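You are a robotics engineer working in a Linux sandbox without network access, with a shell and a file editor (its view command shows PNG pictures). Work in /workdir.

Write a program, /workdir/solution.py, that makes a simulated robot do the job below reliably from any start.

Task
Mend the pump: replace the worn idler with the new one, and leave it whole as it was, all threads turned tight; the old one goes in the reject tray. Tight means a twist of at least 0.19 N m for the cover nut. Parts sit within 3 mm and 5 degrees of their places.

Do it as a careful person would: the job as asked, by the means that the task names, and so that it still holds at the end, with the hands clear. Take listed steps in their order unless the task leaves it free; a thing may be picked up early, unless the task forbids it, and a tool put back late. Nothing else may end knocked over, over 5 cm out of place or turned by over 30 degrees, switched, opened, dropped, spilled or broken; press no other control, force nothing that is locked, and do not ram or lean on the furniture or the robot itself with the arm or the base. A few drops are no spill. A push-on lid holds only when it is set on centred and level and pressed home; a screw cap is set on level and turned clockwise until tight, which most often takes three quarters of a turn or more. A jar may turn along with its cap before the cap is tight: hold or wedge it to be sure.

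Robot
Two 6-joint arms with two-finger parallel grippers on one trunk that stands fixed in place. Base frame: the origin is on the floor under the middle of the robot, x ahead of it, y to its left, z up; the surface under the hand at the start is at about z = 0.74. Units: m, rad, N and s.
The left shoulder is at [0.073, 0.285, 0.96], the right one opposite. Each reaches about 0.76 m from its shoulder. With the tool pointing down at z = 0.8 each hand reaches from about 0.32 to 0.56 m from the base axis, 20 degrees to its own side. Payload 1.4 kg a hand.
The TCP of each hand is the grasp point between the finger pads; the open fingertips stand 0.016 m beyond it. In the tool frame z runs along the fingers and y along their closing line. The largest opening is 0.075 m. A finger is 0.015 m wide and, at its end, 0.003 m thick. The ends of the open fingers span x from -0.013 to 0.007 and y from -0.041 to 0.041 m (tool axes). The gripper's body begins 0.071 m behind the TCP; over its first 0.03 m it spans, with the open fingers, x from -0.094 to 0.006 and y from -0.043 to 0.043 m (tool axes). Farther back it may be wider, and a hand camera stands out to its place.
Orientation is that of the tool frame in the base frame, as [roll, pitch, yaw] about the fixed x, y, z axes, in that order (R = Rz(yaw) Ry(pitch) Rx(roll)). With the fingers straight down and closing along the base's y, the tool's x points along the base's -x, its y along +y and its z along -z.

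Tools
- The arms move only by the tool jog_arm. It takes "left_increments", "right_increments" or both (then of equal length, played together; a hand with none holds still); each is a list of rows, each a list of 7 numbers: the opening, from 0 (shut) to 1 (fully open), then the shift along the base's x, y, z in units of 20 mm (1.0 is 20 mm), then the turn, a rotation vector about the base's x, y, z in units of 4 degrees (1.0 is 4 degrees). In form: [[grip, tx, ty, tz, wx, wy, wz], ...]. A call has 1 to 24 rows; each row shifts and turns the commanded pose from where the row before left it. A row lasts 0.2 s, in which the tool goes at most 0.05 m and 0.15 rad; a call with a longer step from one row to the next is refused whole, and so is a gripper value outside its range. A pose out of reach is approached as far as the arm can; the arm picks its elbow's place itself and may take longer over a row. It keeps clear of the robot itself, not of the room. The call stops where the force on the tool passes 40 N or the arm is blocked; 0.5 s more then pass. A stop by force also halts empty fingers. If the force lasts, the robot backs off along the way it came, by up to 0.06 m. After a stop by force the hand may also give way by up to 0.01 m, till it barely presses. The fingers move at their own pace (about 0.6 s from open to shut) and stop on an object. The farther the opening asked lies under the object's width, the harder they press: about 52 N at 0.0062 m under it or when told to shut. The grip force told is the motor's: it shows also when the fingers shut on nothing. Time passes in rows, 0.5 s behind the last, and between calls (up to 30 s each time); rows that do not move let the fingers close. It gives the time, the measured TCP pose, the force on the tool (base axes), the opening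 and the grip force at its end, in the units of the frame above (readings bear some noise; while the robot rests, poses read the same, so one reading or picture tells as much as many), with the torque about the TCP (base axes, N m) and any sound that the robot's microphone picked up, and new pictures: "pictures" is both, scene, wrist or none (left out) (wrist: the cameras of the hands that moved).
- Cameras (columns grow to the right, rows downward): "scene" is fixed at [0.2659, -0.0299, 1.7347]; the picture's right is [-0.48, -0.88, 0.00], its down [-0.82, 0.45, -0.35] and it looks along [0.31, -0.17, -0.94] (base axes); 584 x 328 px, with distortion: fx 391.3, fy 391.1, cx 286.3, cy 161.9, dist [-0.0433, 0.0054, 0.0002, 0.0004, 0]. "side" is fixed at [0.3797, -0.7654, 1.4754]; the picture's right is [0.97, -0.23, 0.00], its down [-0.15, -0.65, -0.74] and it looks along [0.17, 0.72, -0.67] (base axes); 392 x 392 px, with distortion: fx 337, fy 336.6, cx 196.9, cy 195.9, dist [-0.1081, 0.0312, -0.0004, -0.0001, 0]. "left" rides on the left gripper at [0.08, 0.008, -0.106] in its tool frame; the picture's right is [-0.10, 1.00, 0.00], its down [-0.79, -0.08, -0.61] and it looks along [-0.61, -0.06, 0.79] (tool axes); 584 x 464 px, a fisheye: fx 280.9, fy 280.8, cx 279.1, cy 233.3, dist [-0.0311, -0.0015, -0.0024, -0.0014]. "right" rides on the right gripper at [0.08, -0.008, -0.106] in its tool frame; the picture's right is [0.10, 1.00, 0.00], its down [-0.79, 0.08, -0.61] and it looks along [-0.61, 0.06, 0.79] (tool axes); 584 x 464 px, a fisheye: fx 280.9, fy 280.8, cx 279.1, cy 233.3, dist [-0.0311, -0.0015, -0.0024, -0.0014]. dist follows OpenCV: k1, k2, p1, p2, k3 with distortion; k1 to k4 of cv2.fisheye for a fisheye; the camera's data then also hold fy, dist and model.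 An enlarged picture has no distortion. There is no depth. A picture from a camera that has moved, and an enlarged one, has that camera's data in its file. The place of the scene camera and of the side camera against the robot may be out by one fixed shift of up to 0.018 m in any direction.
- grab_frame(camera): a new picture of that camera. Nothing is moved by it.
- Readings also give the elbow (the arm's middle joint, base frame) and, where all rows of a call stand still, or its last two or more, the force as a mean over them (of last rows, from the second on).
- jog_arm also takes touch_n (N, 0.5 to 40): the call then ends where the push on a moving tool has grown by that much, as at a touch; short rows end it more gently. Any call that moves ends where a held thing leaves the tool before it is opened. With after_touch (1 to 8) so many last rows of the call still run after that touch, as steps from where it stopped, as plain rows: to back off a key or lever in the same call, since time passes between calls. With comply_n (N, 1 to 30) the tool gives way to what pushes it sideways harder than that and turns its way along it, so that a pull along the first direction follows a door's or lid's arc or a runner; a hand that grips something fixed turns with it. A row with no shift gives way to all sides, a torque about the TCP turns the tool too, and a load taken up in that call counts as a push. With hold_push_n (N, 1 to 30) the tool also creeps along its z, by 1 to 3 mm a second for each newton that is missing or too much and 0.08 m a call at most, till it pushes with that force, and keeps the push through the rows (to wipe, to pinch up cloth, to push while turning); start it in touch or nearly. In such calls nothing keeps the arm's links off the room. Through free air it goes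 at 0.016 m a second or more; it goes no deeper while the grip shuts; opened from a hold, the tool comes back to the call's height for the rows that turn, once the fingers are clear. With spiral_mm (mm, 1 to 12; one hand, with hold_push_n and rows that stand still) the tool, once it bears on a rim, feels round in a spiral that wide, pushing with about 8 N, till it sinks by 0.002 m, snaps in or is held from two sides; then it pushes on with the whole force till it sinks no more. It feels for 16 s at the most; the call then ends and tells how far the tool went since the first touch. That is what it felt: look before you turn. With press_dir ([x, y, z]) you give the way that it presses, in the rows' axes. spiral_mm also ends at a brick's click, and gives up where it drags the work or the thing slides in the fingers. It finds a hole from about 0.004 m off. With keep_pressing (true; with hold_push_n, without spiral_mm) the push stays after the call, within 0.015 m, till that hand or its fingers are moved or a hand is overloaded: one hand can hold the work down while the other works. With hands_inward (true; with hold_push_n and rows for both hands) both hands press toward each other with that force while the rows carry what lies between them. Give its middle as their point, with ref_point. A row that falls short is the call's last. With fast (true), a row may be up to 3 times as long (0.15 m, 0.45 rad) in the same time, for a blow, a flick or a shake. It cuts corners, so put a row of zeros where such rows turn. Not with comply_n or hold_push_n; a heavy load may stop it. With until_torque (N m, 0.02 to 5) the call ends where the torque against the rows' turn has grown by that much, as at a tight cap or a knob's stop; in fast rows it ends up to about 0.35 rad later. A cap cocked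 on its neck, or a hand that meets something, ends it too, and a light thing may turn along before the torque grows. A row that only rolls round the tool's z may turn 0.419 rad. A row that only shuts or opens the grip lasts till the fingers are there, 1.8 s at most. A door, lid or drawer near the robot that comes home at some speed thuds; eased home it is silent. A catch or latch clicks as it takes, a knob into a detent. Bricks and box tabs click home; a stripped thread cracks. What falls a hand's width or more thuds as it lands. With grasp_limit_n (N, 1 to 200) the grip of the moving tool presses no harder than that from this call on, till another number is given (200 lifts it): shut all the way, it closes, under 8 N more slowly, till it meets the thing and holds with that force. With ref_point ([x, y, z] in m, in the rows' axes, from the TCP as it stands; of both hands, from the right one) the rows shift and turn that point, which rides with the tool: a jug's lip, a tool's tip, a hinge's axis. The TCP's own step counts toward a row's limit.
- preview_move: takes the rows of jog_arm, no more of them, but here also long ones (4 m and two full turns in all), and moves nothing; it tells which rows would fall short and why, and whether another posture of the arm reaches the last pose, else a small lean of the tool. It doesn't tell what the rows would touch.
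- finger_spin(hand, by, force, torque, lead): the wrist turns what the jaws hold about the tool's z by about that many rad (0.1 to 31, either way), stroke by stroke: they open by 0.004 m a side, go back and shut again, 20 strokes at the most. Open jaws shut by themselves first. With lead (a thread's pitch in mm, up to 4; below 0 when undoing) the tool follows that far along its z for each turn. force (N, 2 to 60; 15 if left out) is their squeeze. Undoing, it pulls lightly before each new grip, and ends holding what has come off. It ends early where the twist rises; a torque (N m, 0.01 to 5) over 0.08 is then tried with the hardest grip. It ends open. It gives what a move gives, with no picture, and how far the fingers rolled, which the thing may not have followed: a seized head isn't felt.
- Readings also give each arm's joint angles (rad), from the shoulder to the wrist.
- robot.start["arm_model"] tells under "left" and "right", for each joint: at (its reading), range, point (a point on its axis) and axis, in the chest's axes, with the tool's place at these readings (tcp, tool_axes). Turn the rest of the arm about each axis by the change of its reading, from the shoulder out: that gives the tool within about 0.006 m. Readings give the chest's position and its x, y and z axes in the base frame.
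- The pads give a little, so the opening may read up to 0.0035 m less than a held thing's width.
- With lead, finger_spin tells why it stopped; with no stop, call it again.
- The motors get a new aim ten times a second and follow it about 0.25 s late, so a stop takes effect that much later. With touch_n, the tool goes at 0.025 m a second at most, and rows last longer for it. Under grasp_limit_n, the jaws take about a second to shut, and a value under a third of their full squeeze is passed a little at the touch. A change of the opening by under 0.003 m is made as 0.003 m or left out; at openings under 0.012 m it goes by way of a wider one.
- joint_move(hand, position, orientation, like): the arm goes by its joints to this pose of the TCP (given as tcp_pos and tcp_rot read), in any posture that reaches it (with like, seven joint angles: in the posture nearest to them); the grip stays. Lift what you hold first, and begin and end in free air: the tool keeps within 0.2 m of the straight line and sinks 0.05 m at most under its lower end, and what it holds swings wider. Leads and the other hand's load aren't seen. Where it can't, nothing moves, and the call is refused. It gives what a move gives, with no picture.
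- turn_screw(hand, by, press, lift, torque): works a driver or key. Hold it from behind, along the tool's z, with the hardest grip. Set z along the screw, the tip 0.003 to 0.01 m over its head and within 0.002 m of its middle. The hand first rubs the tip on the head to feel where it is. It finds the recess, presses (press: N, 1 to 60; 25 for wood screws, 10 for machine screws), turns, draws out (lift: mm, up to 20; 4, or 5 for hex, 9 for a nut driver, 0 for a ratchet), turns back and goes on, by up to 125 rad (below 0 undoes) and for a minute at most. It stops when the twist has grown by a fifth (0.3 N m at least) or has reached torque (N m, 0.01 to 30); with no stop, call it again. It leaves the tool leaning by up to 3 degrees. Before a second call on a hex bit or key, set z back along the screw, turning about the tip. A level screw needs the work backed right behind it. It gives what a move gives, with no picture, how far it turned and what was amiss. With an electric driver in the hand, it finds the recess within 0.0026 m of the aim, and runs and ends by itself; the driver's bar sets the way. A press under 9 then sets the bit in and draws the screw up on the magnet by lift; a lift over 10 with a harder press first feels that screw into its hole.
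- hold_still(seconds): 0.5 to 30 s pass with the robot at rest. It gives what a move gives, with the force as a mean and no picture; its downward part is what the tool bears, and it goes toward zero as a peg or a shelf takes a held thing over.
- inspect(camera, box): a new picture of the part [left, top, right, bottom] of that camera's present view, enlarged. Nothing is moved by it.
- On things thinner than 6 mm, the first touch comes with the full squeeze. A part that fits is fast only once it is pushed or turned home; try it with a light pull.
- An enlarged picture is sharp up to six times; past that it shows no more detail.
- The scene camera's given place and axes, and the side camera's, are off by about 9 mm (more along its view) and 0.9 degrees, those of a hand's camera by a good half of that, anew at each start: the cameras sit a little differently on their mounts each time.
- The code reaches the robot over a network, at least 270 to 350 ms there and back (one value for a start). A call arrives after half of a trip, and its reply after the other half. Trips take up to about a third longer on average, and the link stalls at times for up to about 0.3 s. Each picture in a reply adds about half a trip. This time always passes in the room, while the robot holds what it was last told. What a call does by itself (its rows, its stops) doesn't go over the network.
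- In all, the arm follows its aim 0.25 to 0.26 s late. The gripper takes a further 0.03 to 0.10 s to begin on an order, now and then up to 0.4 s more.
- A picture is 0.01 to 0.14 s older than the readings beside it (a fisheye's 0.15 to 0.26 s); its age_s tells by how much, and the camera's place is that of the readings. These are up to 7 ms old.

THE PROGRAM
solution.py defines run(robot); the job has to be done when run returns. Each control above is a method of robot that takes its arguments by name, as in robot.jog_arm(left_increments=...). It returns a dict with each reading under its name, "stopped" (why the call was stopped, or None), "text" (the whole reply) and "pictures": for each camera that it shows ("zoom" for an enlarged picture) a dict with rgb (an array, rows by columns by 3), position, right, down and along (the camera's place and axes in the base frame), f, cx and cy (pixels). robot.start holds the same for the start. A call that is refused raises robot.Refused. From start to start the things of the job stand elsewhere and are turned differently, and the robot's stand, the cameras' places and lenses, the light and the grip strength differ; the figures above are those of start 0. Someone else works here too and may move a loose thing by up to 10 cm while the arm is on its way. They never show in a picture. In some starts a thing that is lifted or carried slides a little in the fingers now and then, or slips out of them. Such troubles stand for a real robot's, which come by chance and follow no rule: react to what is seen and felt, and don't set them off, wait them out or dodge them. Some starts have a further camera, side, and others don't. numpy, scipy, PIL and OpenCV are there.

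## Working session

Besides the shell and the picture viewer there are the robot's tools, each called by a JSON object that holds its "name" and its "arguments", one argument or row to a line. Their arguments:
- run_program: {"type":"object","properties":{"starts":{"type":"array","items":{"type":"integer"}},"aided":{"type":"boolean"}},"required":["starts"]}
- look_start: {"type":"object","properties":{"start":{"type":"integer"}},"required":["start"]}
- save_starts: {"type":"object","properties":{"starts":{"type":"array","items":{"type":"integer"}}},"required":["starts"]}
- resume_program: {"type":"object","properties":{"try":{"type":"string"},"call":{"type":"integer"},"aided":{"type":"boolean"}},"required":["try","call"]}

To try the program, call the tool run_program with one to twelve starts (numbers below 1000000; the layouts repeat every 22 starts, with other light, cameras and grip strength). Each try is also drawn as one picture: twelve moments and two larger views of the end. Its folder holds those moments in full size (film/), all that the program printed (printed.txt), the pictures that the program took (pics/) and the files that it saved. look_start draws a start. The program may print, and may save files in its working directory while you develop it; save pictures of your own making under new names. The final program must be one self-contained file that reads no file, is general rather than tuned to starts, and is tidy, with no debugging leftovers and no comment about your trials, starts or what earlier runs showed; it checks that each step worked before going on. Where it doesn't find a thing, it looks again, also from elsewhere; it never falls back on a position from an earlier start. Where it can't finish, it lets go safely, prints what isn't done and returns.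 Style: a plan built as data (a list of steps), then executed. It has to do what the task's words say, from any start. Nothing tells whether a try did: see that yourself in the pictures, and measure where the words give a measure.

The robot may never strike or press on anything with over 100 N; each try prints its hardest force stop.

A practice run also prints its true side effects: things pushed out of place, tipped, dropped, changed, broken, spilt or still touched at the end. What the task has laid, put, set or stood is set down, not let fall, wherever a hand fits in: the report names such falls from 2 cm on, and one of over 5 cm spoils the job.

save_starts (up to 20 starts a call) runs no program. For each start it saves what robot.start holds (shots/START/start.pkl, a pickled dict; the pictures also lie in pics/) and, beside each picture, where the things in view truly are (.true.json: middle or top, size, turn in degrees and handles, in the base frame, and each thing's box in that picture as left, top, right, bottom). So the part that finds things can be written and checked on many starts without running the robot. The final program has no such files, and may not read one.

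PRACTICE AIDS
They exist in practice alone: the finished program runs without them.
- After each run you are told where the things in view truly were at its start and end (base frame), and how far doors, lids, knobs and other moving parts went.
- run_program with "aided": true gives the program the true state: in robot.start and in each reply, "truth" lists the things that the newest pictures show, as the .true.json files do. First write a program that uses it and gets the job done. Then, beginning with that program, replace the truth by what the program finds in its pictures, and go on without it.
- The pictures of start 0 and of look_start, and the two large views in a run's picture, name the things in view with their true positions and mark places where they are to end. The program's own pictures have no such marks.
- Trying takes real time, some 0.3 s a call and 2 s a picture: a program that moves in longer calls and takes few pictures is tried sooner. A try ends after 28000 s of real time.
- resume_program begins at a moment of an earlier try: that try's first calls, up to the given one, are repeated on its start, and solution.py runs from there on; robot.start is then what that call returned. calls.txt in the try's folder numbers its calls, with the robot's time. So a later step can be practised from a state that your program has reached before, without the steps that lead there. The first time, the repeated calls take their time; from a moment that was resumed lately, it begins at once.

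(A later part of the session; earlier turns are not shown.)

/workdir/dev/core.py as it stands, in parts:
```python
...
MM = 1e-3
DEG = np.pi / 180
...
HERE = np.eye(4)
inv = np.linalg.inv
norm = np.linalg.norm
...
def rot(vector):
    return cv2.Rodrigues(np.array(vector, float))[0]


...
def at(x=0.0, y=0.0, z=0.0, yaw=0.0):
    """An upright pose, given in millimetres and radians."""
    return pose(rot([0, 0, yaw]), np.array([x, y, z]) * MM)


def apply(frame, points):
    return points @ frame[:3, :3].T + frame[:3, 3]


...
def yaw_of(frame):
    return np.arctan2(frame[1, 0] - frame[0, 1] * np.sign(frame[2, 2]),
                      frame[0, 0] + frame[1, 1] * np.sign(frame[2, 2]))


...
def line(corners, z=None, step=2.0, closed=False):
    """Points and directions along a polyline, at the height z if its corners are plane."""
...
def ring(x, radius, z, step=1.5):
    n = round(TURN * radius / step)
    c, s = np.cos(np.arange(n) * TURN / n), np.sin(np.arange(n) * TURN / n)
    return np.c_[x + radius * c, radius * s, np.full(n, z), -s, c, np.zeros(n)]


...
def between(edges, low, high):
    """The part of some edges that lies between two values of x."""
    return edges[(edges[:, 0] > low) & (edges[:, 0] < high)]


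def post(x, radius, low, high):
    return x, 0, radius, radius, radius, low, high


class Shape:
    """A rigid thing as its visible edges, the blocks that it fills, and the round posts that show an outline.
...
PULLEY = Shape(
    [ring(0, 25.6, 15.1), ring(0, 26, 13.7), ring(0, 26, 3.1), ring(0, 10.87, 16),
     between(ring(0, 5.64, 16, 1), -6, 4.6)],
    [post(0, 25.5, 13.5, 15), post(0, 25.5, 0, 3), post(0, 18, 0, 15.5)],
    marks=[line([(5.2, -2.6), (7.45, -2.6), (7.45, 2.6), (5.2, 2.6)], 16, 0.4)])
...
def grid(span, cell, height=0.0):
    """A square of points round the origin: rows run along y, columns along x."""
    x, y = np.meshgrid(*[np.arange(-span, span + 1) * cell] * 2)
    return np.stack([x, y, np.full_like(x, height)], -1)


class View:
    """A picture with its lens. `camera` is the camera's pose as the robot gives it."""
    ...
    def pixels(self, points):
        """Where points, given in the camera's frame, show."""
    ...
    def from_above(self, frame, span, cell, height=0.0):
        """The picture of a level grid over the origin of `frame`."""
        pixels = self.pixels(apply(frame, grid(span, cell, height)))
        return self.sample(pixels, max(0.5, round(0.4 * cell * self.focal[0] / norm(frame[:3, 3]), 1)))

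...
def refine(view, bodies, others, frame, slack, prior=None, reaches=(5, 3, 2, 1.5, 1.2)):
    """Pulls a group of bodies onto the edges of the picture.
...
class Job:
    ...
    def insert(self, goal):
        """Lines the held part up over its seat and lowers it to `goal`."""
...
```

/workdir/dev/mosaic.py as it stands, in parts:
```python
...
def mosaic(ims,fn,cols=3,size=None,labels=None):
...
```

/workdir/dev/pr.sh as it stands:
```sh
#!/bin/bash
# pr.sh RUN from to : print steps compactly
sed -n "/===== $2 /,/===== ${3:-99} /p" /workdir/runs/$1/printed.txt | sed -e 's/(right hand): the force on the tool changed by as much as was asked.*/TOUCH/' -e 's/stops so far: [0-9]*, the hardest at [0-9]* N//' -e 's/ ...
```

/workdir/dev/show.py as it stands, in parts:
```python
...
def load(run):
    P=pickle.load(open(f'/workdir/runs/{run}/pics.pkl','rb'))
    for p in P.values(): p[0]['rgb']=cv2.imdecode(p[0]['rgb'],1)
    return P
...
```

```bash
cd /workdir; dev/pr.sh 014_start2 11 | cut -c1-220 | head -220
```

```text
===== 11 fit ('new idler',) #325 t0 cpu0
= choose_grip(new idler, .) -> [ 2.01 -3.49 38.43] yaw-60.0 lean10.0
> take(new idler, [ 2.01 -3.49 38.43] yaw-60.0 lean10.0) #325 t0
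  examine #327 new idler True 0.77/138 0.78/140 guess [-46.34 -85.28 -1.34] -> [-44.91 -85.69 0.46] r[0. 0. 3.83]
  > steer(new idler, ., 0.0030) #327 t670.3
    examine #329 new idler True 0.81/145 0.79/142 guess [-44.91 -85.69 0.46] -> [-44.1 -86.38 0.22] r[0. 0. 3.93]
  > steer(new idler, ., 0.0012) #329 t673.5
    examine #331 new idler True 0.88/146 0.88/146 guess [-44.1 -86.38 0.22] -> [-44.8 -85.94 -0.43] r[0. 0. 3.78]
    examine #333 new idler True 0.79/129 0.79/129 guess [-44.8 -85.94 -0.43] -> [-44.97 -86.02 -0.08] r[0. 0. 4.08]
    examine #335 new idler True 0.80/136 0.79/135 guess [-44.97 -86.02 -0.08] -> [-44.7 -85.89 -0.13] r[0. 0. 3.96]
  #337 {'grasp_limit_n': 45} t686.6 F[0.2, -0.6, 2.0] M[0.04, 0.06, 0.03] w0.0131 g45.4 
> lift() #337 t686.6
  #338 {'touch_n': 25} t688.2 F[0.0, 0.0, -4.1] M[0.04, -0.02, 0.01] w0.0131 g45.2 
= choose_goal(.) -> [18. 0. 24.] r[ -0. -0. -105.]
> insert([18. 0. 24.] r[ -0. -0. -105.]) #338 t688.2
  see #341 0.87/101 0.90/689 jump [-3.26 1.2 -0.25] r[ 0.27 -0.07 0.26] carried [15.28 1.2 62.71] r[ -1.26 -0.63 -104.45] hand [ 4.27 -0.03 37.34]
  > steer(new idler, ., 0.0006) #341 t695.5
    see #343 0.90/83 0.89/650 jump [-0.5 -0.98 -1.31] r[-0.2 -0.08 0.02] carried [16.34 -2.53 42.57] r[ -0.46 0.11 -105.28] hand [ 4.57 0.03 36.96]
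    see #345 0.86/83 0.90/679 jump [-0.07 0.13 0.34] r[0.04 0.04 0.06] carried [17.75 2.2 48.48] r[ 0.34 0.55 -104.42] hand [ 4.8 0.3 36.81]
    see #347 0.88/79 0.90/681 jump [ 0.39 0.3 -0.12] r[-0.12 0.02 -0.01] carried [17.06 0.12 45.34] r[ -0.67 0.06 -104.25] hand [ 5.49 0.04 36.27]
    see #349 0.88/80 0.91/689 jump [-0.28 -0.42 -0.36] r[-0.11 0.06 0.07] carried [17.09 0.52 46.41] r[ 0.26 0.47 -104.43] hand [ 5.48 0.33 36.22]
    see #351 0.87/78 0.90/689 jump [0.38 0.22 0.15] r[-0.04 0.04 -0.01] carried [17.46 0.89 47.38] r[ 0.15 0.11 -104.89] hand [ 5.53 0.21 36.02]
    see #353 0.93/87 0.89/671 jump [-0.03 -0.92 -0.8 ] r[-0.12 -0.05 0.13] carried [18.8 -1.53 44.44] r[ -0.02 -0.46 -105.26] hand [ 5.15 0.18 36.45]
    see #355 0.85/76 0.90/682 jump [ 0.05 -0.01 0.23] r[-0. 0.05 0.03] carried [18.05 0.3 45.95] r[ -0.03 0.06 -104.95] hand [ 5.39 0.17 36.17]
  #356 {'touch_n': 7} t723.0 F[-4.1, -0.2, -1.0] M[0.03, -0.02, -0.02] w0.0131 g45.4 stopped in row 10 TOUCH
  see #357 0.88/653 jump [ 0.61 0.36 -0.61] r[-0.06 -0.02 -0.04] carried [17.76 0.09 24.18] r[ -0.32 -0.08 -104.86] hand [ 5.39 0.17 36.17]
see #360 0.89/737 jump [-0.21 -0.88 -0.78] r[-0.1 0.05 0.12] tool [15.4 3.09 84.16] yaw-165.6 lean11.3
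= gauge(new idler) -> 0.0003
===== 12 read_drive () #360 t726.8 cpu7
see #363 0.92/734 jump [ 3.75 -0.26 1.45] r[-0.12 0.17 -0.15] tool [ 17.04 -3.74 118.03] yaw-45.2 lean9.9
drive [-18. 0. 24.] r[0. 0. 0.]
===== 13 fit ('cover',) #363 t734.9 cpu8
= choose_grip(cover, .) -> [ 4.02 0. 19.43] yaw-0.0 lean10.0
> take(cover, [ 4.02 0. 19.43] yaw-0.0 lean10.0) #363 t734.9
  examine #365 cover True 0.82/296 0.82/296 guess [246.37 -54.37 -0.55] -> [247.83 -56.32 0.01] r[ -0. -0. -134.7]
  > steer(cover, ., 0.0030) #365 t740.6
    examine #367 cover True 0.83/300 0.82/298 guess [247.83 -56.32 0.01] -> [248.85 -56.73 0.17] r[ -0. -0. -134.67]
  > steer(cover, ., 0.0012) #367 t744.0
    examine #369 cover True 0.82/297 0.82/299 guess [248.85 -56.73 0.17] -> [248.78 -56.98 0.14] r[ -0. -0. -134.68]
  #371 {'grasp_limit_n': 60} t751.2 F[-0.8, -0.4, 2.7] M[0.13, -0.18, 0.02] w0.0575 g54.1 
> lift() #371 t751.2
  #372 {'touch_n': 25} t752.8 F[0.6, -0.5, -4.7] M[0.01, -0.04, -0.01] w0.0575 g54.1 
= choose_goal(.) -> [ 0. 0. 42.] r[0. 0. 0.]
> insert([ 0. 0. 42.] r[0. 0. 0.]) #372 t752.8
  see #375 0.92/314 0.95/272 jump [-1.23 -0.38 -0.97] r[0.11 0.17 0.19] carried [ -0.79 1.98 117.74] r[ 1.14 0.51 -0.22] hand [-0.48 -0.04 18.34]
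  > steer(cover, ., 0.0006) #375 t759.7
    see #377 0.89/305 0.92/294 jump [-0.66 -0.09 -0.22] r[-0.15 -0.04 0.1 ] carried [ -0.85 -1.8 103.77] r[-0.88 0.62 0.22] hand [-0.46 0.02 18.3 ]
    see #379 0.91/310 0.94/276 jump [ 0.5 0.53 -0.73] r[-0.35 -0.06 0.07] carried [-0.15 -1.39 99.36] r[-0.53 -0.23 0.45] hand [-0.43 0.02 18.3 ]
    see #381 0.91/312 0.95/281 jump [-0.15 -0.26 -0.54] r[-0.17 -0.01 0.09] carried [ -0.03 -1.43 101.46] r[-0.52 -0.21 0.21] hand [-0.37 0.03 18.28]
    see #383 0.92/315 0.93/270 jump [ 0.82 0.48 -0.4 ] r[-0.15 -0.06 -0.05] carried [ 1.3 -1.12 100.92] r[-0.67 -0.3 -0.03] hand [-0.36 0.06 18.32]
    see #385 0.93/318 0.93/281 jump [-0.68 -0.36 0.11] r[ 0.06 -0.03 0.19] carried [ -0.51 0.02 103.45] r[ 0.11 0.29 -0.02] hand [-0.34 -0. 18.32]
  #386 {'touch_n': 7} t783.0 F[-0.7, 0.3, 2.7] M[-0.24, 0.13, -0.06] w0.0575 g53.4 
  see #387 0.93/256 0.78/314 jump [-0.2 0.79 1.41] r[ 0.26 -0.49 -0.03] carried [-0.28 0.15 42.04] r[ 0.22 -0.3 -0.04] hand [-0.18 0.05 18.18]
see #390 0.88/459 jump [ 1.94 -0.55 -2.05] r[-0.24 0.3 -0.07] tool [ 4. 3.08 80.15] yaw0.2 lean9.8
= gauge(cover) -> -0.0002
===== 14 start_on_stud ('first nut',) #390 t787.0 cpu14
= choose_grip(first nut, .) -> [-3.89 -1.04 23.43] yaw-165.0 lean10.0
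> take(first nut, [-3.89 -1.04 23.43] yaw-165.0 lean10.0) #390 t787.0
  examine #392 first nut True 0.77/112 0.77/112 guess [155.25 7.09 -0.15] -> [157.5 6.72 -0.81] r[ 0. 0. 75.]
  > steer(first nut, ., 0.0030) #392 t792.1
    examine #394 first nut True 0.79/115 0.80/116 guess [157.5 6.72 -0.81] -> [157.61 6.18 -1.45] r[ 0. 0. 75.]
    examine #396 first nut True 0.81/117 0.80/116 guess [157.61 6.18 -1.45] -> [157.56 5.74 -1.48] r[ 0. 0. 75.]
  > steer(first nut, ., 0.0012) #396 t798.3
    examine #398 first nut True 0.74/107 0.74/107 guess [157.56 5.74 -1.48] -> [157.34 6.03 -1.6 ] r[ 0. 0. 75.]
    examine #400 first nut True 0.76/110 0.77/112 guess [157.34 6.03 -1.6 ] -> [157.15 5.93 -1.61] r[ 0. 0. 75.]
  #402 {'grasp_limit_n': 35} t808.2 F[1.9, 2.3, 6.7] M[-0.01, -0.04, 0.01] w0.0248 g32.8 
> lift() #402 t808.2
  #403 {'touch_n': 25} t809.8 F[1.6, 0.6, -2.1] M[0.04, -0.03, -0.02] w0.0248 g32.3 
= stroke(first nut, .) -> (0.1707,-2.8002,0.3414)
> insert([58. 0. 62.3] r[ -0. -0. -175.65]) #403 t809.8
  see #405 0.84/101 0.94/451 jump [0.94 0.68 1.88] r[-0.08 -0.11 0.03] carried [60.99 3.46 83.9 ] r[ 0.86 2.08 -176.01] hand [ 1.43 -0.02 23.26]
  > steer(first nut, ., 0.0006) #405 t815.4
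    see #407 0.83/101 0.93/442 jump [-1.82 -0.86 -0.77] r[-0.17 0.14 0.17] carried [55.22 -3.73 67.04] r[ -0.88 -1.64 -175.29] hand [ 1.43 -0.07 23.23]
    see #409 0.84/102 0.93/428 jump [-0.21 -0.5 -0.54] r[-0.04 -0.13 0.07] carried [58.87 -1.64 65.17] r[ 0.6 0.39 -175.33] hand [ 1.51 -0.14 23.17]
    see #411 0.80/98 0.94/435 jump [-0.06 0.03 0.25] r[0.02 0.03 0.02] carried [59. 2.06 66.08] r[ 0.25 0.51 -175.43] hand [ 2.99 -0.2 25.28]
    see #413 0.81/99 0.93/433 jump [-0.17 -0.14 -0.31] r[ 0.02 -0.07 0.09] carried [58.08 0.8 66.8 ] r[ -0.37 0.58 -175.53] hand [ 2.89 -0.2 25.38]
  #414 {'touch_n': 7} t832.1 F[-4.9, -1.3, -1.7] M[0.07, -0.29, 0.04] w0.0247 g31.5 stopped in row 4 TOUCH
  see #415 0.80/98 0.92/430 jump [ 0.6 0.48 -0.33] r[ 0.07 -0.13 0.09] carried [59.18 0.59 63.52] r[ 0.4 0.48 -175.57] hand [ 3.24 -0.18 25.53]
> comes_off() #417 t839.8
  #418 {'touch_n': 9} t841.8 F[-2.3, -2.2, -5.0] M[0.04, -0.04, 0.02] w0.0247 g31.5 stopped in row 5 TOUCH
  see #419 0.80/97 0.88/679 jump [-0.17 0.43 -0.9 ] r[ 0.3 -0.36 -0.19] carried [57.86 -0.76 62. ] r[-1.19 -0.38 5.31] hand [ 2.65 -0.43 26.32]
= comes_off() -> False
see #422 0.87/710 jump [-0.81 -0.81 -0.93] r[-0.23 -0.1 0.18] tool [ 53.44 0.75 110.12] yaw-159.5 lean10.7
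= gauge(first nut) -> 0.0056
===== 15 start_on_stud ('second nut',) #422 t845.9 cpu20
= choose_grip(second nut, .) -> [ 2.01 -3.49 23.43] yaw-60.0 lean10.0
> take(second nut, [ 2.01 -3.49 23.43] yaw-60.0 lean10.0) #422 t845.9
  examine #424 second nut True 0.78/114 0.77/112 guess [-128.25 -131.7 2.13] -> [-129.16 -130.65 1.08] r[ 0. 0. 15.]
  > steer(second nut, ., 0.0030) #424 t852.1
    examine #426 second nut True 0.72/104 0.72/104 guess [-129.16 -130.65 1.08] -> [-128.25 -131.25 0.48] r[ 0. 0. 15.]
    examine #428 second nut True 0.72/105 0.72/105 guess [-128.25 -131.25 0.48] -> [-127.96 -131.12 0.58] r[ 0. 0. 15.]
  > steer(second nut, ., 0.0012) #428 t858.2
    examine #430 second nut True 0.72/105 0.73/106 guess [-127.96 -131.12 0.58] -> [-128.21 -131.27 0.56] r[ 0. 0. 15.]
    examine #432 second nut True 0.74/108 0.74/108 guess [-128.21 -131.27 0.56] -> [-128.31 -131.87 0.48] r[ 0. 0. 15.]
  #434 {'grasp_limit_n': 35} t868.1 F[-2.4, -3.0, 0.8] M[0.01, 0.01, -0.01] w0.0248 g31.5 
> lift() #434 t868.1
  #435 {'touch_n': 25} t869.7 F[0.8, -0.4, -2.7] M[0.05, -0.05, -0.02] w0.0248 g31.7 
= stroke(second nut, .) -> (0.1771,-0.8252,0.9201)
> insert([-58. 0. 62.3] r[ 0. 0. 112.41]) #435 t869.7
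  see #438 0.78/93 0.85/677 jump [1.52 0.38 0.83] r[-0.18 0.1 0.06] carried [-54.63 -1.04 84.01] r[ 0.19 -0.06 112.21] hand [-1.63 -0.18 23.4 ]
  > steer(second nut, ., 0.0006) #438 t876.9
    see #440 0.77/92 0.83/650 jump [-0.54 0.58 -0.43] r[0.03 0.11 0.11] carried [-61.2 -1.18 64.58] r[ 0.89 1.72 112.62] hand [-2.38 -0.14 24.05]
    see #442 0.82/99 0.85/659 jump [0.16 0.09 0. ] r[0.02 0.05 0.02] carried [-58.34 1.07 67.58] r[ 0.06 0.36 112.45] hand [-2.9 -0.14 24.6 ]
    see #444 0.87/104 0.83/643 jump [-0.03 -0.36 -0.26] r[-0.06 -0.04 0.05] carried [-57.94 -0.15 65.57] r[ 0.43 0.28 112.37] hand [-3.69 -0.17 25.35]
    see #446 0.88/105 0.85/656 jump [0.65 0.12 0.07] r[-0.07 -0.03 -0.02] carried [-57.64 -0.32 66.17] r[ 0.38 0.51 112.34] hand [-4.07 -0.14 25.72]
  #447 {'touch_n': 7} t894.2 F[-3.4, -1.8, -1.3] M[0.03, -0.01, 0.04] w0.0248 g31.2 stopped in row 4 TOUCH
  see #448 0.83/100 0.82/625 jump [-0.72 0.57 0.18] r[ 0.16 -0.01 0.08] carried [-58.27 0.64 61.15] r[ 0.14 0.55 112.31] hand [-4.36 -0.04 25.96]
> comes_off() #450 t899.8
  #451 {'touch_n': 9} t901.6 F[1.7, 0.9, 0.4] M[-0.06, -0.07, -0.01] w0.0248 g31.6 stopped in row 5 TOUCH
  see #452 0.79/98 0.89/761 jump [ 0.22 -2.2 -0.6 ] r[0.01 0.07 0.22] carried [-59.17 0.92 60.97] r[ 1.65 -0.31 14.1 ] hand [-3.5 -0.57 24.89]
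= comes_off() -> False
see #455 0.87/723 jump [ 0.47 -0.3 -1.15] r[-0.08 -0.15 0. ] tool [-54.61 -1.27 107.82] yaw-45.9 lean8.6
= gauge(second nut) -> 0.0063
===== 16 tighten ('first nut',) #455 t905.8 cpu28
= stroke(first nut) -> (0.1745,-2.7975,0.3441)
> take(first nut, [ 3.79 1.36 23.43] yaw19.7 lean10.0) #455 t905.8
  see #457 0.87/704 jump [0.01 1.51 1.51] r[-0.15 0.15 0.04] tool [ 64.55 -1.17 123.43] yaw19.2 lean9.8
  > steer(first nut, ., 0.0030) #457 t911.5
    see #459 0.89/712 jump [-0.16 0.87 0.56] r[0.17 0.16 0.04] tool [ 59.34 3.78 111.24] yaw19.9 lean10.9
    see #461 0.90/691 jump [ 0.17 -0.06 -0.19] r[-0.1 0.01 0.03] tool [ 62.35 1.44 107.76] yaw19.9 lean10.0
  > steer(first nut, ., 0.0012) #461 t918.5
    see #463 0.87/627 jump [ 0.67 0.71 -0.41] r[ 0.01 -0. -0.01] tool [62.31 1.58 87.71] yaw19.9 lean9.7
  #465 {'grasp_limit_n': 35} t926.0 F[-5.1, -0.1, -0.5] M[0.07, -0.29, -0.01] w0.0248 g31.6 
#466 {'until_torque': 0.25} t931.7 F[2.0, -0.2, 5.8] M[0.08, -0.04, 0.07] w0.0248 g31.6 
  see #469 0.89/510 jump [ 3.17 -0.18 -1.19] r[-0. -0.41 0.35] tool [67.13 4.86 80.68] yaw15.9 lean8.9
  = gauge(first nut) -> 0.0054
  see #471 0.90/490 jump [ 0.19 -0.26 -0.76] r[-0.1 -0.08 0.8 ] tool [63.52 2.35 81.56] yaw20.5 lean9.6
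  = gauge(first nut) -> 0.0054
  see #473 0.89/481 jump [ 0.76 -1.24 -0.86] r[-0.24 -0.04 0.17] tool [63.64 -0.08 82.97] yaw20.7 lean9.8
  = gauge(first nut) -> 0.0054
  #475 {'grasp_limit_n': 35} t947.0 F[3.3, -0.2, 0.2] M[-0.06, 0.02, 0.03] w0.0248 g31.9 
= regrip(first nut, 0.1745, -2.7498, 0.3441) -> 0.0054
#476 {'until_torque': 0.25} t952.7 F[-0.9, -1.8, 0.6] M[-0.03, 0.17, 0.04] w0.0248 g31.5 
  see #479 0.90/534 jump [-0.01 -0.17 0.74] r[ 0.04 -0.05 0.62] tool [61.03 1.25 85.3 ] yaw16.5 lean10.0
  = gauge(first nut) -> 0.0048
  #481 {'grasp_limit_n': 35} t963.2 F[1.9, 1.0, 5.6] M[0.03, 0.08, -0.04] w0.0247 g32.0 
= regrip(first nut, 0.1745, -2.7552, 0.3441) -> 0.0048
#482 {'until_torque': 0.25} t968.9 F[-1.1, -1.6, 1.2] M[-0.04, 0.09, 0.05] w0.0247 g32.1 
  see #485 0.90/523 jump [0.04 0.05 0.2 ] r[-0.07 0.02 0.83] tool [63.01 2.15 82.85] yaw18.0 lean10.0
  = gauge(first nut) -> 0.0041
  #487 {'grasp_limit_n': 35} t980.0 F[-2.2, -0.5, 0.6] M[0.02, 0.02, -0.02] w0.0248 g31.2 
= regrip(first nut, 0.1745, -2.7545, 0.3441) -> 0.0041
#488 {'until_torque': 0.25} t985.6 F[-1.1, -1.9, 0.8] M[-0.11, 0.22, 0.05] w0.0248 g31.9 
  see #491 0.92/530 jump [ 0.45 -0. 0.04] r[-0.19 0.02 0.84] tool [62.82 2.08 82.58] yaw16.8 lean10.2
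  = gauge(first nut) -> 0.0035
  #493 {'grasp_limit_n': 35} t996.4 F[-3.9, -1.6, -0.3] M[0.07, -0.25, -0.03] w0.0248 g31.7 
= regrip(first nut, 0.1745, -2.7524, 0.3441) -> 0.0035
#494 {'until_torque': 0.25} t1002.0 F[-1.9, -2.3, 0.7] M[0.01, 0.14, 0.08] w0.0248 g31.4 
  see #497 0.91/526 jump [-0.02 0.45 0.05] r[ 0.09 -0.07 1.09] tool [61.98 2.97 81.57] yaw17.1 lean10.0
  = gauge(first nut) -> 0.0029
  #499 {'grasp_limit_n': 35} t1012.5 F[-2.9, -1.6, -0.5] M[-0.02, -0.07, -0.04] w0.0248 g31.8 
= regrip(first nut, 0.1745, -2.7489, 0.3441) -> 0.0029
#500 {'until_torque': 0.25} t1018.1 F[3.1, -0.7, 3.8] M[-0.07, 0.16, 0.04] w0.0248 g31.7 
  see #503 0.90/499 jump [ 0.17 0.24 -0.95] r[-0.03 -0.02 1.29] tool [62.6 0.35 78.31] yaw16.8 lean9.9
  = gauge(first nut) -> 0.0022
  see #505 0.91/498 jump [-0.39 0.21 -0.81] r[-0.06 -0.05 0.78] tool [61.26 0.82 78.54] yaw20.5 lean9.9
  = gauge(first nut) -> 0.0022
  see #507 0.92/503 jump [-0.48 -0.53 -0.42] r[-0.11 -0.06 0.33] tool [61.71 -0.32 79.18] yaw20.8 lean9.9
  = gauge(first nut) -> 0.0022
  #509 {'grasp_limit_n': 35} t1033.7 F[-0.9, 0.5, -0.4] M[-0.02, 0.07, 0.01] w0.0248 g31.8 
= regrip(first nut, 0.1745, -2.7410, 0.3441) -> 0.0022
#510 {'until_torque': 0.25} t1039.3 F[-3.5, -1.5, 0.7] M[0.1, -0.04, 0.06] w0.0248 g32.0 
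  see #513 0.92/559 jump [1.06 0.34 1.02] r[ 0.03 -0.09 0.83] tool [64.06 3.97 84.25] yaw16.4 lean9.8
  = gauge(first nut) -> 0.0017
  see #515 0.90/510 jump [0.15 0.26 0.3 ] r[ 0.01 -0.07 0.53] tool [62.92 2.26 82.5 ] yaw20.1 lean9.7
  = gauge(first nut) -> 0.0017
  #517 {'grasp_limit_n': 35} t1052.6 F[2.4, 0.3, 2.4] M[-0.01, 0.17, -0.07] w0.025 g31.6 
= regrip(first nut, 0.1745, -2.7380, 0.3441) -> 0.0017
#518 {'until_torque': 0.25} t1058.2 F[2.2, -0.3, 1.5] M[-0.11, 0.21, 0.05] w0.025 g31.4 
  see #521 0.90/508 jump [ 0.31 -0.18 -0.58] r[-0.06 -0.01 0.79] tool [61.15 1.72 78.69] yaw16.5 lean10.1
  = gauge(first nut) -> 0.0010
  #523 {'grasp_limit_n': 35} t1068.7 F[-3.7, -1.4, -0.1] M[0.02, -0.26, 0.04] w0.025 g31.7 
= regrip(first nut, 0.1745, -2.7429, 0.3441) -> 0.0010
#524 {'until_torque': 0.25} t1074.3 F[1.4, 0.7, 0.1] M[-0.06, -0.01, 0.04] w0.025 g31.5 
#525 {'until_torque': 0.25} t1080.0 F[-0.2, -1.1, 0.5] M[-0.16, 0.12, 0.06] w0.025 g31.3 
#526 {'until_torque': 0.25} t1084.4 F[-1.8, -3.0, 0.1] M[-0.03, 0.07, 0.05] w0.025 g32.2 
  see #529 0.94/523 jump [0.06 0.05 0.15] r[ 0.05 -0.04 1.17] tool [61.99 0.6 79.97] yaw18.0 lean10.0
  = gauge(first nut) -> 0.0004
  #530 {'grasp_limit_n': 35} t1093.9 F[-3.5, -1.1, 0.3] M[0.01, -0.25, -0.02] w0.0248 g31.1 
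= regrip(first nut, 0.1745, -2.7597, 0.3441) -> 0.0004
#531 {'until_torque': 0.25} t1097.7 F[0.9, 0.2, 1.6] M[0.01, 0.11, 0.05] w0.0248 g30.2 stopped in row 13 (right hand): the torque grew by the amount asked; the commanded pose is now the measured one
see #534 0.90/705 jump [-0.18 -2.15 -1.41] r[-0.25 -0.2 0.68] tool [ 61.66 -1.05 100.04] yaw-11.9 lean10.1
= gauge(first nut) -> 0.0007
===== 17 tighten ('second nut',) #534 t1100.7 cpu41
= stroke(second nut) -> (0.1745,-0.8232,0.9221)
> take(second nut, [ 2.43 3.21 23.43] yaw52.8 lean10.0) #534 t1100.7
  see #536 0.81/731 jump [ 0.47 0.34 -0.56] r[-0.03 -0.15 0.02] tool [-53.78 1.49 124.48] yaw52.4 lean10.0
  > steer(second nut, ., 0.0030) #536 t1105.7
    see #538 0.81/733 jump [-1.35 -0.6 -0.92] r[-0.15 -0. 0.26] tool [-57.7 1.76 105.6 ] yaw53.3 lean10.6
    see #540 0.83/741 jump [-0.07 0.08 0.38] r[0.13 0.01 0. ] tool [-56.62 4.01 111.12] yaw53.3 lean9.9
  > steer(second nut, ., 0.0012) #540 t1112.6
    see #542 0.79/713 jump [0.41 0.86 0.34] r[-0.08 -0.08 -0.04] tool [-55.21 3.86 90.99] yaw52.7 lean10.0
  #544 {'grasp_limit_n': 35} t1120.4 F[-3.8, -1.8, 0.0] M[0.06, -0.04, -0.01] w0.0248 g31.5 
#545 {'until_torque': 0.25} t1123.8 F[-3.4, -1.2, -0.4] M[-0.1, -0.13, 0.08] w0.0248 g31.8 
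  see #548 0.79/588 jump [ 1.18 0.71 -0.88] r[ 0.18 -0.07 0.46] tool [-52.46 6.92 80.56] yaw49.2 lean9.3
  = gauge(second nut) -> 0.0062
  see #550 0.77/581 jump [ 0.3 -0.3 0.31] r[-0.14 -0.08 0.73] tool [-55.79 4.97 85.29] yaw53.4 lean9.6
  = gauge(second nut) -> 0.0061
  #552 {'grasp_limit_n': 35} t1134.6 F[4.0, 2.7, 3.5] M[-0.1, 0.16, -0.05] w0.0248 g31.6 
= regrip(second nut, 0.1745, -0.7745, 0.9221) -> 0.0061
#553 {'until_torque': 0.25} t1138.0 F[1.4, 0.2, 1.0] M[-0.07, 0.06, 0.06] w0.0248 g31.4 
  see #556 0.79/596 jump [-0.45 -1.12 -0.45] r[-0.12 -0.08 0.76] tool [-55.78 2.28 83.96] yaw49.4 lean10.1
  = gauge(second nut) -> 0.0058
  #558 {'grasp_limit_n': 35} t1146.5 F[-4.3, -3.2, 0.3] M[0.22, -0.18, -0.01] w0.0248 g31.8 
= regrip(second nut, 0.1745, -0.7604, 0.9221) -> 0.0058
#559 {'until_torque': 0.25} t1150.0 F[1.9, -0.2, -0.1] M[0.0, 0.02, 0.03] w0.0248 g31.1 
  see #562 0.78/587 jump [-0.11 -0.09 -0.18] r[-0.07 -0. 1.1 ] tool [-55.69 1.71 83.55] yaw49.6 lean10.3
  = gauge(second nut) -> 0.0055
  #564 {'grasp_limit_n': 35} t1158.3 F[-2.4, -1.8, -0.4] M[-0.01, -0.03, -0.02] w0.0252 g31.6 
= regrip(second nut, 0.1745, -0.7655, 0.9221) -> 0.0055
#565 {'until_torque': 0.25} t1161.7 F[-1.2, -3.1, 0.5] M[0.11, 0.13, 0.05] w0.0252 g31.9 
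  see #568 0.82/611 jump [-0.2 -0.59 0.07] r[-0.05 0.05 1.18] tool [-56.93 1.67 85.8 ] yaw49.7 lean10.0
  = gauge(second nut) -> 0.0052
  #570 {'grasp_limit_n': 35} t1170.2 F[0.3, -1.1, 1.7] M[0.03, -0.05, -0.02] w0.025 g31.7 
= regrip(second nut, 0.1745, -0.7618, 0.9221) -> 0.0052
#571 {'until_torque': 0.25} t1173.6 F[-0.7, -0.8, 0.3] M[-0.09, 0.01, 0.07] w0.0248 g31.2 
  see #574 0.79/586 jump [-0.17 -1.43 -0.93] r[-0.14 -0.08 1.31] tool [-56. 0.69 81.85] yaw49.7 lean10.0
  = gauge(second nut) -> 0.0048
  see #576 0.80/600 jump [-1.13 -0.55 0.36] r[-0.14 -0.06 1.01] tool [-57.66 1.47 84.67] yaw54.0 lean10.2
  = gauge(second nut) -> 0.0048
```

```bash
cd /workdir; dev/pr.sh 014_start2 17 | cut -c1-220 | tail -n 90; ls runs/014_start2 | head -50; ls runs/014_start2/*.txt; tail -20 runs/014_start2/calls.txt
```

```text
  see #601 0.80/596 jump [ 0.45 -0.32 0.2 ] r[-0.09 -0. 1.37] tool [-56.12 2.77 83.76] yaw49.9 lean10.0
  = gauge(second nut) -> 0.0034
  #602 {'grasp_limit_n': 35} t1235.0 F[-4.1, -3.5, 0.2] M[0.12, -0.17, -0.04] w0.025 g30.5 
= regrip(second nut, 0.1745, -0.8090, 0.9221) -> 0.0034
#603 {'until_torque': 0.25} t1238.5 F[3.9, 0.2, 4.8] M[0.04, 0.12, 0.01] w0.025 g31.2 
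  see #606 0.78/578 jump [-0.14 -0.21 -0.06] r[-0.18 0. 1.6 ] tool [-56.2 3.25 83.19] yaw50.1 lean10.0
  = gauge(second nut) -> 0.0030
  #607 {'grasp_limit_n': 35} t1246.8 F[2.6, 2.2, 5.2] M[-0.04, 0.16, 0.0] w0.0248 g31.8 
= regrip(second nut, 0.1745, -0.8242, 0.9221) -> 0.0030
#608 {'until_torque': 0.25} t1250.2 F[1.5, 0.7, 0.4] M[-0.11, 0.06, 0.04] w0.0248 g31.1 
  see #611 0.78/587 jump [ 0.09 -0.62 0.4 ] r[-0.14 0.01 1.45] tool [-55.87 2.84 82.98] yaw49.9 lean9.9
  = gauge(second nut) -> 0.0028
  #612 {'grasp_limit_n': 35} t1257.8 F[3.7, 1.9, 4.8] M[-0.09, 0.15, -0.04] w0.0247 g31.1 
= regrip(second nut, 0.1745, -0.8187, 0.9221) -> 0.0028
#613 {'until_torque': 0.25} t1261.2 F[5.2, 1.8, 3.7] M[0.05, 0.17, 0.05] w0.0247 g31.5 
  see #616 0.80/592 jump [-0.74 -0.02 0.09] r[-0.03 -0.01 1.27] tool [-55.4 3.63 82.69] yaw49.7 lean10.0
  = gauge(second nut) -> 0.0025
  #617 {'grasp_limit_n': 35} t1269.1 F[-4.8, -3.2, 0.2] M[0.18, -0.18, -0.02] w0.0248 g31.9 
= regrip(second nut, 0.1745, -0.8228, 0.9221) -> 0.0025
#618 {'until_torque': 0.25} t1272.5 F[1.0, 1.0, 0.4] M[-0.09, 0.02, 0.02] w0.0248 g32.3 
  see #621 0.77/570 jump [-0.61 -0.25 0.24] r[-0.1 -0.02 1.14] tool [-56.31 3.03 80.89] yaw49.9 lean10.0
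  = gauge(second nut) -> 0.0021
  #622 {'grasp_limit_n': 35} t1280.3 F[3.0, 2.3, 4.5] M[0.05, 0.07, -0.01] w0.0248 g31.6 
= regrip(second nut, 0.1745, -0.8256, 0.9221) -> 0.0021
#623 {'until_torque': 0.25} t1283.7 F[4.8, 1.6, 4.0] M[0.04, 0.16, 0.05] w0.0248 g31.1 
  see #626 0.77/572 jump [0.13 0.24 0.2 ] r[-0.12 -0.02 1.1 ] tool [-56.16 3.82 80.12] yaw49.5 lean9.9
  = gauge(second nut) -> 0.0018
  #628 {'grasp_limit_n': 35} t1293.3 F[2.8, 2.6, 5.2] M[-0.05, 0.16, -0.05] w0.025 g31.1 
= regrip(second nut, 0.1745, -0.8214, 0.9221) -> 0.0018
#629 {'until_torque': 0.25} t1296.7 F[-2.1, -3.6, 0.6] M[0.06, -0.06, 0.06] w0.025 g30.3 
  see #632 0.76/567 jump [-0.62 0.28 0.46] r[-0.01 0.14 1.1 ] tool [-56.79 1.7 80.39] yaw50.4 lean10.2
  = gauge(second nut) -> 0.0014
  #634 {'grasp_limit_n': 35} t1305.3 F[2.1, 3.1, 3.5] M[-0.11, 0.11, 0.03] w0.0248 g31.5 
= regrip(second nut, 0.1745, -0.7633, 0.9221) -> 0.0014
#635 {'until_torque': 0.25} t1308.7 F[-0.3, -1.3, -0.5] M[0.05, 0.01, 0.05] w0.0248 g31.1 
  see #638 0.77/565 jump [-0.38 -0.23 -0.43] r[-0.13 -0.06 0.99] tool [-56.35 2.36 79.7 ] yaw49.7 lean10.2
  = gauge(second nut) -> 0.0011
  #640 {'grasp_limit_n': 35} t1317.2 F[1.6, 2.7, 4.4] M[-0.09, 0.13, -0.06] w0.0247 g31.5 
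= regrip(second nut, 0.1745, -0.7724, 0.9221) -> 0.0011
#641 {'until_torque': 0.25} t1322.9 F[-2.8, -0.8, 0.2] M[0.01, -0.18, 0.06] w0.0247 g31.8 
#642 {'until_torque': 0.25} t1326.3 F[4.2, 1.4, 1.7] M[-0.03, -0.01, 0.04] w0.0247 g32.1 
  see #645 0.76/557 jump [0.44 0.57 0.86] r[-0.14 0.08 1.03] tool [-55.45 1.99 78.84] yaw51.2 lean10.1
  = gauge(second nut) -> 0.0007
  #647 {'grasp_limit_n': 35} t1335.4 F[3.0, 2.5, 1.3] M[0.17, -0.04, -0.01] w0.0248 g32.0 
= regrip(second nut, 0.1745, -0.7810, 0.9221) -> 0.0007
#648 {'until_torque': 0.25} t1341.0 F[4.1, 2.3, 1.2] M[-0.02, 0.22, 0.04] w0.0248 g32.1 
#649 {'until_torque': 0.25} t1344.4 F[5.7, 2.4, 1.3] M[0.08, 0.22, 0.07] w0.0247 g32.3 
  see #652 0.76/561 jump [ 0.08 -0.21 0.83] r[-0.03 -0.02 0.76] tool [-54.73 3.25 81.89] yaw51.0 lean9.8
  = gauge(second nut) -> 0.0003
  #654 {'grasp_limit_n': 35} t1353.5 F[-0.5, -0.9, 0.7] M[0.15, -0.1, -0.03] w0.0248 g31.9 
= regrip(second nut, 0.1745, -0.7853, 0.9221) -> 0.0003
#655 {'until_torque': 0.25} t1357.9 F[0.3, 0.5, -1.6] M[0.0, -0.14, -0.08] w0.0248 g30.6 stopped in row 17 (right hand): the torque grew by the amount asked; the commanded pose is now the measured one
see #658 0.86/738 jump [ 1.14 -2.12 -0.81] r[-0.45 -0.05 0.37] tool [-53.63 -0.2 101.1 ] yaw14.2 lean10.1
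= gauge(second nut) -> 0.0002
===== 18 fit ('pulley',) #658 t1360.9 cpu60
= choose_grip(pulley, .) -> [ 2.85 -2.85 17.93] yaw-45.0 lean10.0
> take(pulley, [ 2.85 -2.85 17.93] yaw-45.0 lean10.0) #658 t1360.9
  examine #660 pulley True 0.86/296 0.87/300 guess [ 95.94 -131.12 2.3 ] -> [ 98.85 -128.14 0.05] r[ 0. 0. -18.]
  > steer(pulley, ., 0.0030) #660 t1367.1
    examine #662 pulley True 0.84/287 0.85/289 guess [ 98.85 -128.14 0.05] -> [ 99.16 -129.07 0.42] r[ 0. 0. -21.]
  > steer(pulley, ., 0.0012) #662 t1370.6
    examine #664 pulley True 0.84/280 0.85/283 guess [ 99.16 -129.07 0.42] -> [ 98.99 -129.47 0.03] r[ 0. 0. -21.]
    examine #666 pulley True 0.83/273 0.83/274 guess [ 98.99 -129.47 0.03] -> [ 99.23 -129.68 -0.09] r[ 0. 0. -19.5]
  #668 {'grasp_limit_n': 45} t1381.6 F[-1.0, 0.3, 2.4] M[0.01, 0.04, 0.01] w0.0508 g42.0 
> lift() #668 t1381.6
  #669 {'touch_n': 25} t1383.2 F[0.4, -0.3, -1.8] M[0.03, -0.05, -0.01] w0.0508 g42.2 
= choose_goal(.) -> [-18. 0. 82.] r[0. 0. 0.]
> insert([-18. 0. 82.] r[0. 0. 0.]) #669 t1383.2
  see #671 0.88/244 0.87/774 jump [-0.39 -1.42 1.55] r[ 0.09 -0. 0.23] carried [-16.71 0.31 120.03] r[ 1.65 -0.26 3.21] hand [-1.62 -0.09 17.34]
  > steer(pulley, ., 0.0006) #671 t1387.4
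    see #673 0.89/247 0.87/701 jump [-1.63 -0.88 -0. ] r[-0.11 0.15 0.39] carried [-20.36 -3.15 104.26] r[-1.29 0.64 3.52] hand [-1.53 -0.06 17.36]
    see #675 0.87/244 0.88/689 jump [-0.41 -0.98 -0.49] r[ 0.01 -0.09 0.11] carried [-18.12 -1.11 100.74] r[ -0.38 -0.28 -12.55] hand [-1.56 -0.08 17.36]
    see #677 0.85/235 0.88/692 jump [ 0.75 0.57 -1.3 ] r[-0.46 -0.11 -0.06] carried [-17.06 -0.91 99.33] r[-0.8 0.37 4.66] hand [-1.52 -0.06 17.21]
    see #679 0.82/231 0.89/726 jump [ 0.01 -0.26 0.61] r[ 0.16 -0.04 0.13] carried [-18.5 0.66 104.35] r[ 0.25 -0.2 8.96] hand [-1.52 -0.04 17.3 ]
    see #681 0.89/247 0.89/743 jump [-0.07 -0.22 0.58] r[ 0.02 -0.13 -0.04] carried [-17.75 0.93 105.9 ] r[ 0.06 0.09 -0.26] hand [-1.55 -0.02 17.34]
    see #683 0.90/248 0.88/685 jump [ 0.64 -0.33 -1.01] r[-0.06 -0.12 -0.03] carried [-17.39 -1.38 100.58] r[ 0.11 -0.33 -9.68] hand [-1.57 -0.06 17.37]
    see #685 0.86/236 0.88/702 jump [ 0.7 0.56 -0.49] r[-0.17 -0.08 -0.06] carried [-16.73 -0.14 101.89] r[-0.59 0.21 -1.43] hand [-1.55 0.03 17.3 ]
    see #687 0.82/228 0.88/707 jump [-0.61 -0.62 -0.28] r[-0.12 -0. 0.16] carried [-18. -0.98 102.93] r[-0.45 0. 11.8 ] hand [-1.59 -0. 17.35]
    see #689 0.91/250 0.87/724 jump [-0.18 -0.05 0.63] r[ 0.06 -0.02 0.07] carried [-18.25 0.65 105.76] r[ 0.51 -0.52 -7.61] hand [-1.56 -0.03 17.37]
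Traceback (most recent call last):
<run_path>.Trouble: the hand does not come to rest at the pulley
calls.txt
film
film.png
log.pkl
pics
pics.pkl
printed.txt
solution.py
state_360.pkl
state_363.pkl
state_390.pkl
state_422.pkl
state_455.pkl
state_534.pkl
state_658.pkl
runs/014_start2/calls.txt
runs/014_start2/printed.txt
670 1387.4 s jog_arm
671 1387.7 s inspect
672 1391.2 s jog_arm
673 1391.5 s inspect
674 1394.9 s jog_arm
675 1395.2 s inspect
676 1398.8 s jog_arm
677 1399.1 s inspect
678 1402.7 s jog_arm
679 1403.0 s inspect
680 1406.7 s jog_arm
681 1407.0 s inspect
682 1410.4 s jog_arm
683 1410.7 s inspect
684 1414.3 s jog_arm
685 1414.6 s inspect
686 1418.1 s jog_arm
687 1418.3 s inspect
688 1422.0 s jog_arm
689 1422.3 s inspect
```

```bash
cd /workdir; cat dev/mosaic.py; cat > dev/t13.py <<'E'
import sys; sys.path.insert(0,'/workdir/dev')
from show import *
P=load('014_start2'); ims=[]
for i in (660,666,671,675,679,687):
    p,s=P[i]; v=View(p); C=inv(s['tool']@s['mount'])
    F=inv(s['mount'])@s['in_hand'] if s['held'] else C@s['parts']['pulley'][0]
    im=v.from_above(F,150,0.1*MM,16*MM); im=np.clip((im/16)**2-10,0,255).astype(np.uint8)[::-1].copy()
    for q in PULLEY.marks.points: cv2.circle(im,(int(150+q[0]/0.1/MM),int(150-q[1]/0.1/MM)),0,(255,0,0),-1)
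    ims.append(im)
mosaic(ims,'/workdir/dev/m1.png',3,400,[660,666,671,675,679,687])
E
python3 dev/t13.py
```

```text
import sys,pickle,numpy as np,cv2
def mosaic(ims,fn,cols=3,size=None,labels=None):
    if size: ims=[cv2.resize(i,None,fx=size/max(i.shape[:2]),fy=size/max(i.shape[:2]),interpolation=cv2.INTER_AREA) for i in ims]
    h=max(i.shape[0] for i in ims); w=max(i.shape[1] for i in ims)
    rows=(len(ims)+cols-1)//cols
    W=np.zeros((rows*h,cols*w,3),np.uint8)
    for k,i in enumerate(ims):
        y,x=k//cols*h,k%cols*w
        W[y:y+i.shape[0],x:x+i.shape[1]]=i
        if labels is not None: cv2.putText(W,str(labels[k]),(x+4,y+16),0,0.5,(0,255,255),1)
    cv2.imwrite(fn,W[...,::-1])
```

View /workdir/dev/m1.png

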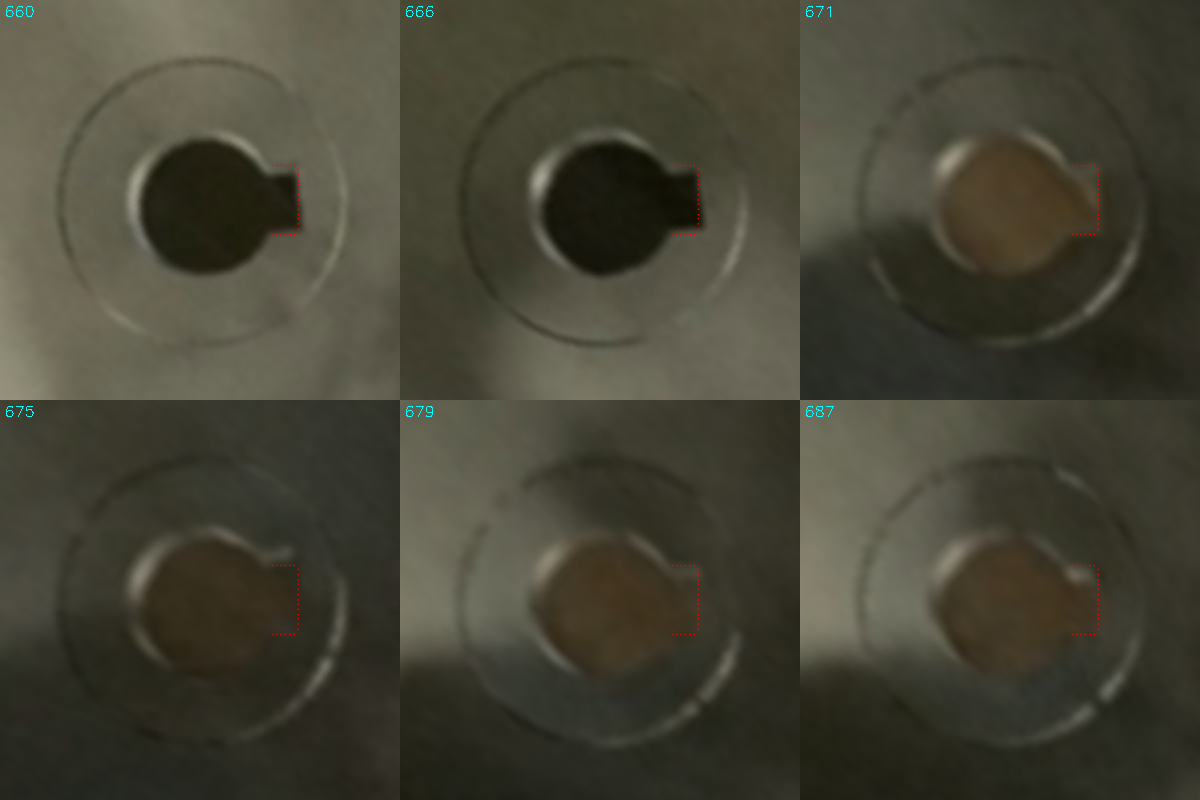

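```bash
cd /workdir; cat > dev/t13.py <<'E'
import sys; sys.path.insert(0,'/workdir/dev')
from show import *
from scipy.optimize import least_squares
np.set_printoptions(precision=2,suppress=True)
for run in ('014_start2','013_start2','013_start8'):
  P=load(run)
  for i,(p,s) in P.items():
    if s is None or s['held'] or s['parts']['pulley'][1] or s['parts']['pulley'][0] is None: continue
    if not (run=='014_start2' and i>=660 or run!='014_start2' and i<60): continue
    v=View(p); C=inv(s['tool']@s['mount']); F=C@s['parts']['pulley'][0]
    px=v.pixels(apply(F,np.array([[0,0,.016]])))[0]
    if not (150<px[0]<v.size[0]-150 and 100<px[1]<v.size[1]-100) or v.fisheye is not None: continue
    im=v.from_above(F,100,0.1*MM,16*MM).sum(2); g=grid(100,0.1)[...,:2]
    def f(q):
        x=(g-q[:2])@rot([0,0,q[2]*DEG])[:2,:2]
        d=np.minimum(norm(x,axis=-1)-q[3],np.maximum(np.maximum(abs(x[...,1])-q[4],x[...,0]-q[5]),-x[...,0]))
        return (q[6]+(q[7]-q[6])/(1+np.exp(-d/0.15))-im)[abs(norm(g,axis=-1))<9]
    r=least_squares(f,[0,0,0,5.1,2.2,7.1,im[100,100],im[100,20]]); print(run,i,r.x,yaw_of(s['parts']['pulley'][0])/DEG+r.x[2])
E
python3 dev/t13.py; grep -n "pulley" runs/014_start2/printed.txt | head -3; python3 - <<'E'
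import pickle
L=pickle.load(open('/workdir/runs/014_start2/log.pkl','rb'))
for n,name,k,r in L:
    if n in (660,666): print([t for t in r.get('truth',[]) if 'pulley' in str(t)])
E
```

```text
014_start2 660 [  0.53  -0.61   3.9    4.98   2.16   6.91 289.14 491.01] -14.104477249826594
014_start2 662 [  0.71  -0.69   7.75   5.04   2.12   7.07 279.28 465.72] -13.247218232965231
014_start2 664 [  0.74  -0.58   6.93   4.88   2.01   6.81 265.13 435.09] -14.065142717336677
014_start2 666 [  0.75  -0.61   5.81   4.86   2.09   6.79 258.46 424.57] -13.693348157890654
013_start2 34 [  0.63  -0.76   8.75   4.96   2.02   7.05 287.63 456.17] -13.746738850311877
013_start8 36 [  0.11  -0.9    1.34   5.03   1.97   7.14 339.95 557.48] -28.661300982566733
322:===== 18 fit ('pulley',) #658 t1360.9 cpu60
323:= choose_grip(pulley, .) -> [ 2.85 -2.85 17.93] yaw-45.0 lean10.0
324:> take(pulley, [ 2.85 -2.85 17.93] yaw-45.0 lean10.0) #658 t1360.9
[{'name': 'pump pulley', 'centre': [0.342, -0.195, 0.748], 'size': [0.052, 0.052, 0.016], 'yaw': -105.0, 'tilt': 0, 'foot_top_z': [0.74, 0.756]}]
[{'name': 'pump pulley', 'centre': [0.342, -0.195, 0.748], 'size': [0.052, 0.052, 0.016], 'yaw': -105.0, 'tilt': 0, 'foot_top_z': [0.74, 0.756]}]
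```

```bash
cd /workdir; cat > dev/t13.py <<'E'
import sys; sys.path.insert(0,'/workdir/dev')
from show import *
np.set_printoptions(precision=2,suppress=True)
M=Shape([between(ring(0,5,16,0.5),-6,4.3),line([(4.6,-2.08),(7,-2.08),(7,2.08),(4.6,2.08)],16,0.25)],[post(0,18,0,15.5)])
for run in ('014_start2','013_start2','013_start8','013_start9','013_start0','013_start4','013_start5','013_start13'):
  try: P=load(run)
  except: continue
  for i,(p,s) in P.items():
    if s is None or s['held'] or s['parts']['pulley'][1] or s['parts']['pulley'][0] is None: continue
    if not (run=='014_start2' and i>=660 or run!='014_start2' and i<60): continue
    v=View(p); C=inv(s['tool']@s['mount']); F=C@s['parts']['pulley'][0]
    px=v.pixels(apply(F,np.array([[0,0,.016]])))[0]
    if not (150<px[0]<v.size[0]-150 and 100<px[1]<v.size[1]-100) or v.fisheye is not None: continue
    out=[]
    ms=[refine(v,[(M,HERE)],[],F@at(yaw=a*DEG),[1*MM,1*MM,1e-5,1e-4,1e-4,15*DEG],reaches=(5,4,3,2,1.5,1.2)) for a in range(0,360,20)]
    ms.sort(key=lambda m:-m.count)
    print(run,i,[(int(m.count),round(yaw_of(inv(C)@m.frame)/DEG,1)) for m in ms[:5]])
  L=pickle.load(open(f'/workdir/runs/{run}/log.pkl','rb'))
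  print({t['yaw']+90 for n,name,k,r in L if (n<60 or n>659) for t in r.get('truth',[]) if 'pulley' in t['name']})
E
python3 dev/t13.py; ls runs | tail -8
```

```text
014_start2 660 [(89, np.float64(-14.3)), (89, np.float64(-14.1)), (89, np.float64(-14.5)), (62, np.float64(25.9)), (60, np.float64(25.4))]
014_start2 662 [(89, np.float64(-14.0)), (89, np.float64(-13.8)), (70, np.float64(-82.3)), (63, np.float64(-50.7)), (62, np.float64(25.5))]
014_start2 664 [(89, np.float64(-13.9)), (89, np.float64(-13.9)), (62, np.float64(-158.4)), (62, np.float64(-157.5)), (61, np.float64(-157.0))]
014_start2 666 [(89, np.float64(-14.2)), (89, np.float64(-14.1)), (89, np.float64(-14.3)), (60, np.float64(-176.0)), (59, np.float64(178.8))]
{0.0, 3.0, 4.0, 5.0, 9.0, 10.0, 11.0, -15.0, -14.0, -1.0}
013_start2 34 [(89, np.float64(-14.1)), (89, np.float64(-14.0)), (62, np.float64(-51.0)), (62, np.float64(-50.6)), (61, np.float64(25.1))]
{0.0, -15.0, -14.0}
013_start8 36 [(89, np.float64(-28.6)), (89, np.float64(-28.7)), (58, np.float64(7.5)), (58, np.float64(8.0)), (57, np.float64(7.1))]
{0.0, -30.0}
{0.0, -5.0}
013_start0 39 [(89, np.float64(-28.8)), (89, np.float64(-29.0)), (61, np.float64(8.6)), (60, np.float64(8.0)), (60, np.float64(8.3))]
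{0.0, -29.0}
011_start6
011_start8
012_start0
013_start0
013_start2
013_start8
013_start9
014_start2
```

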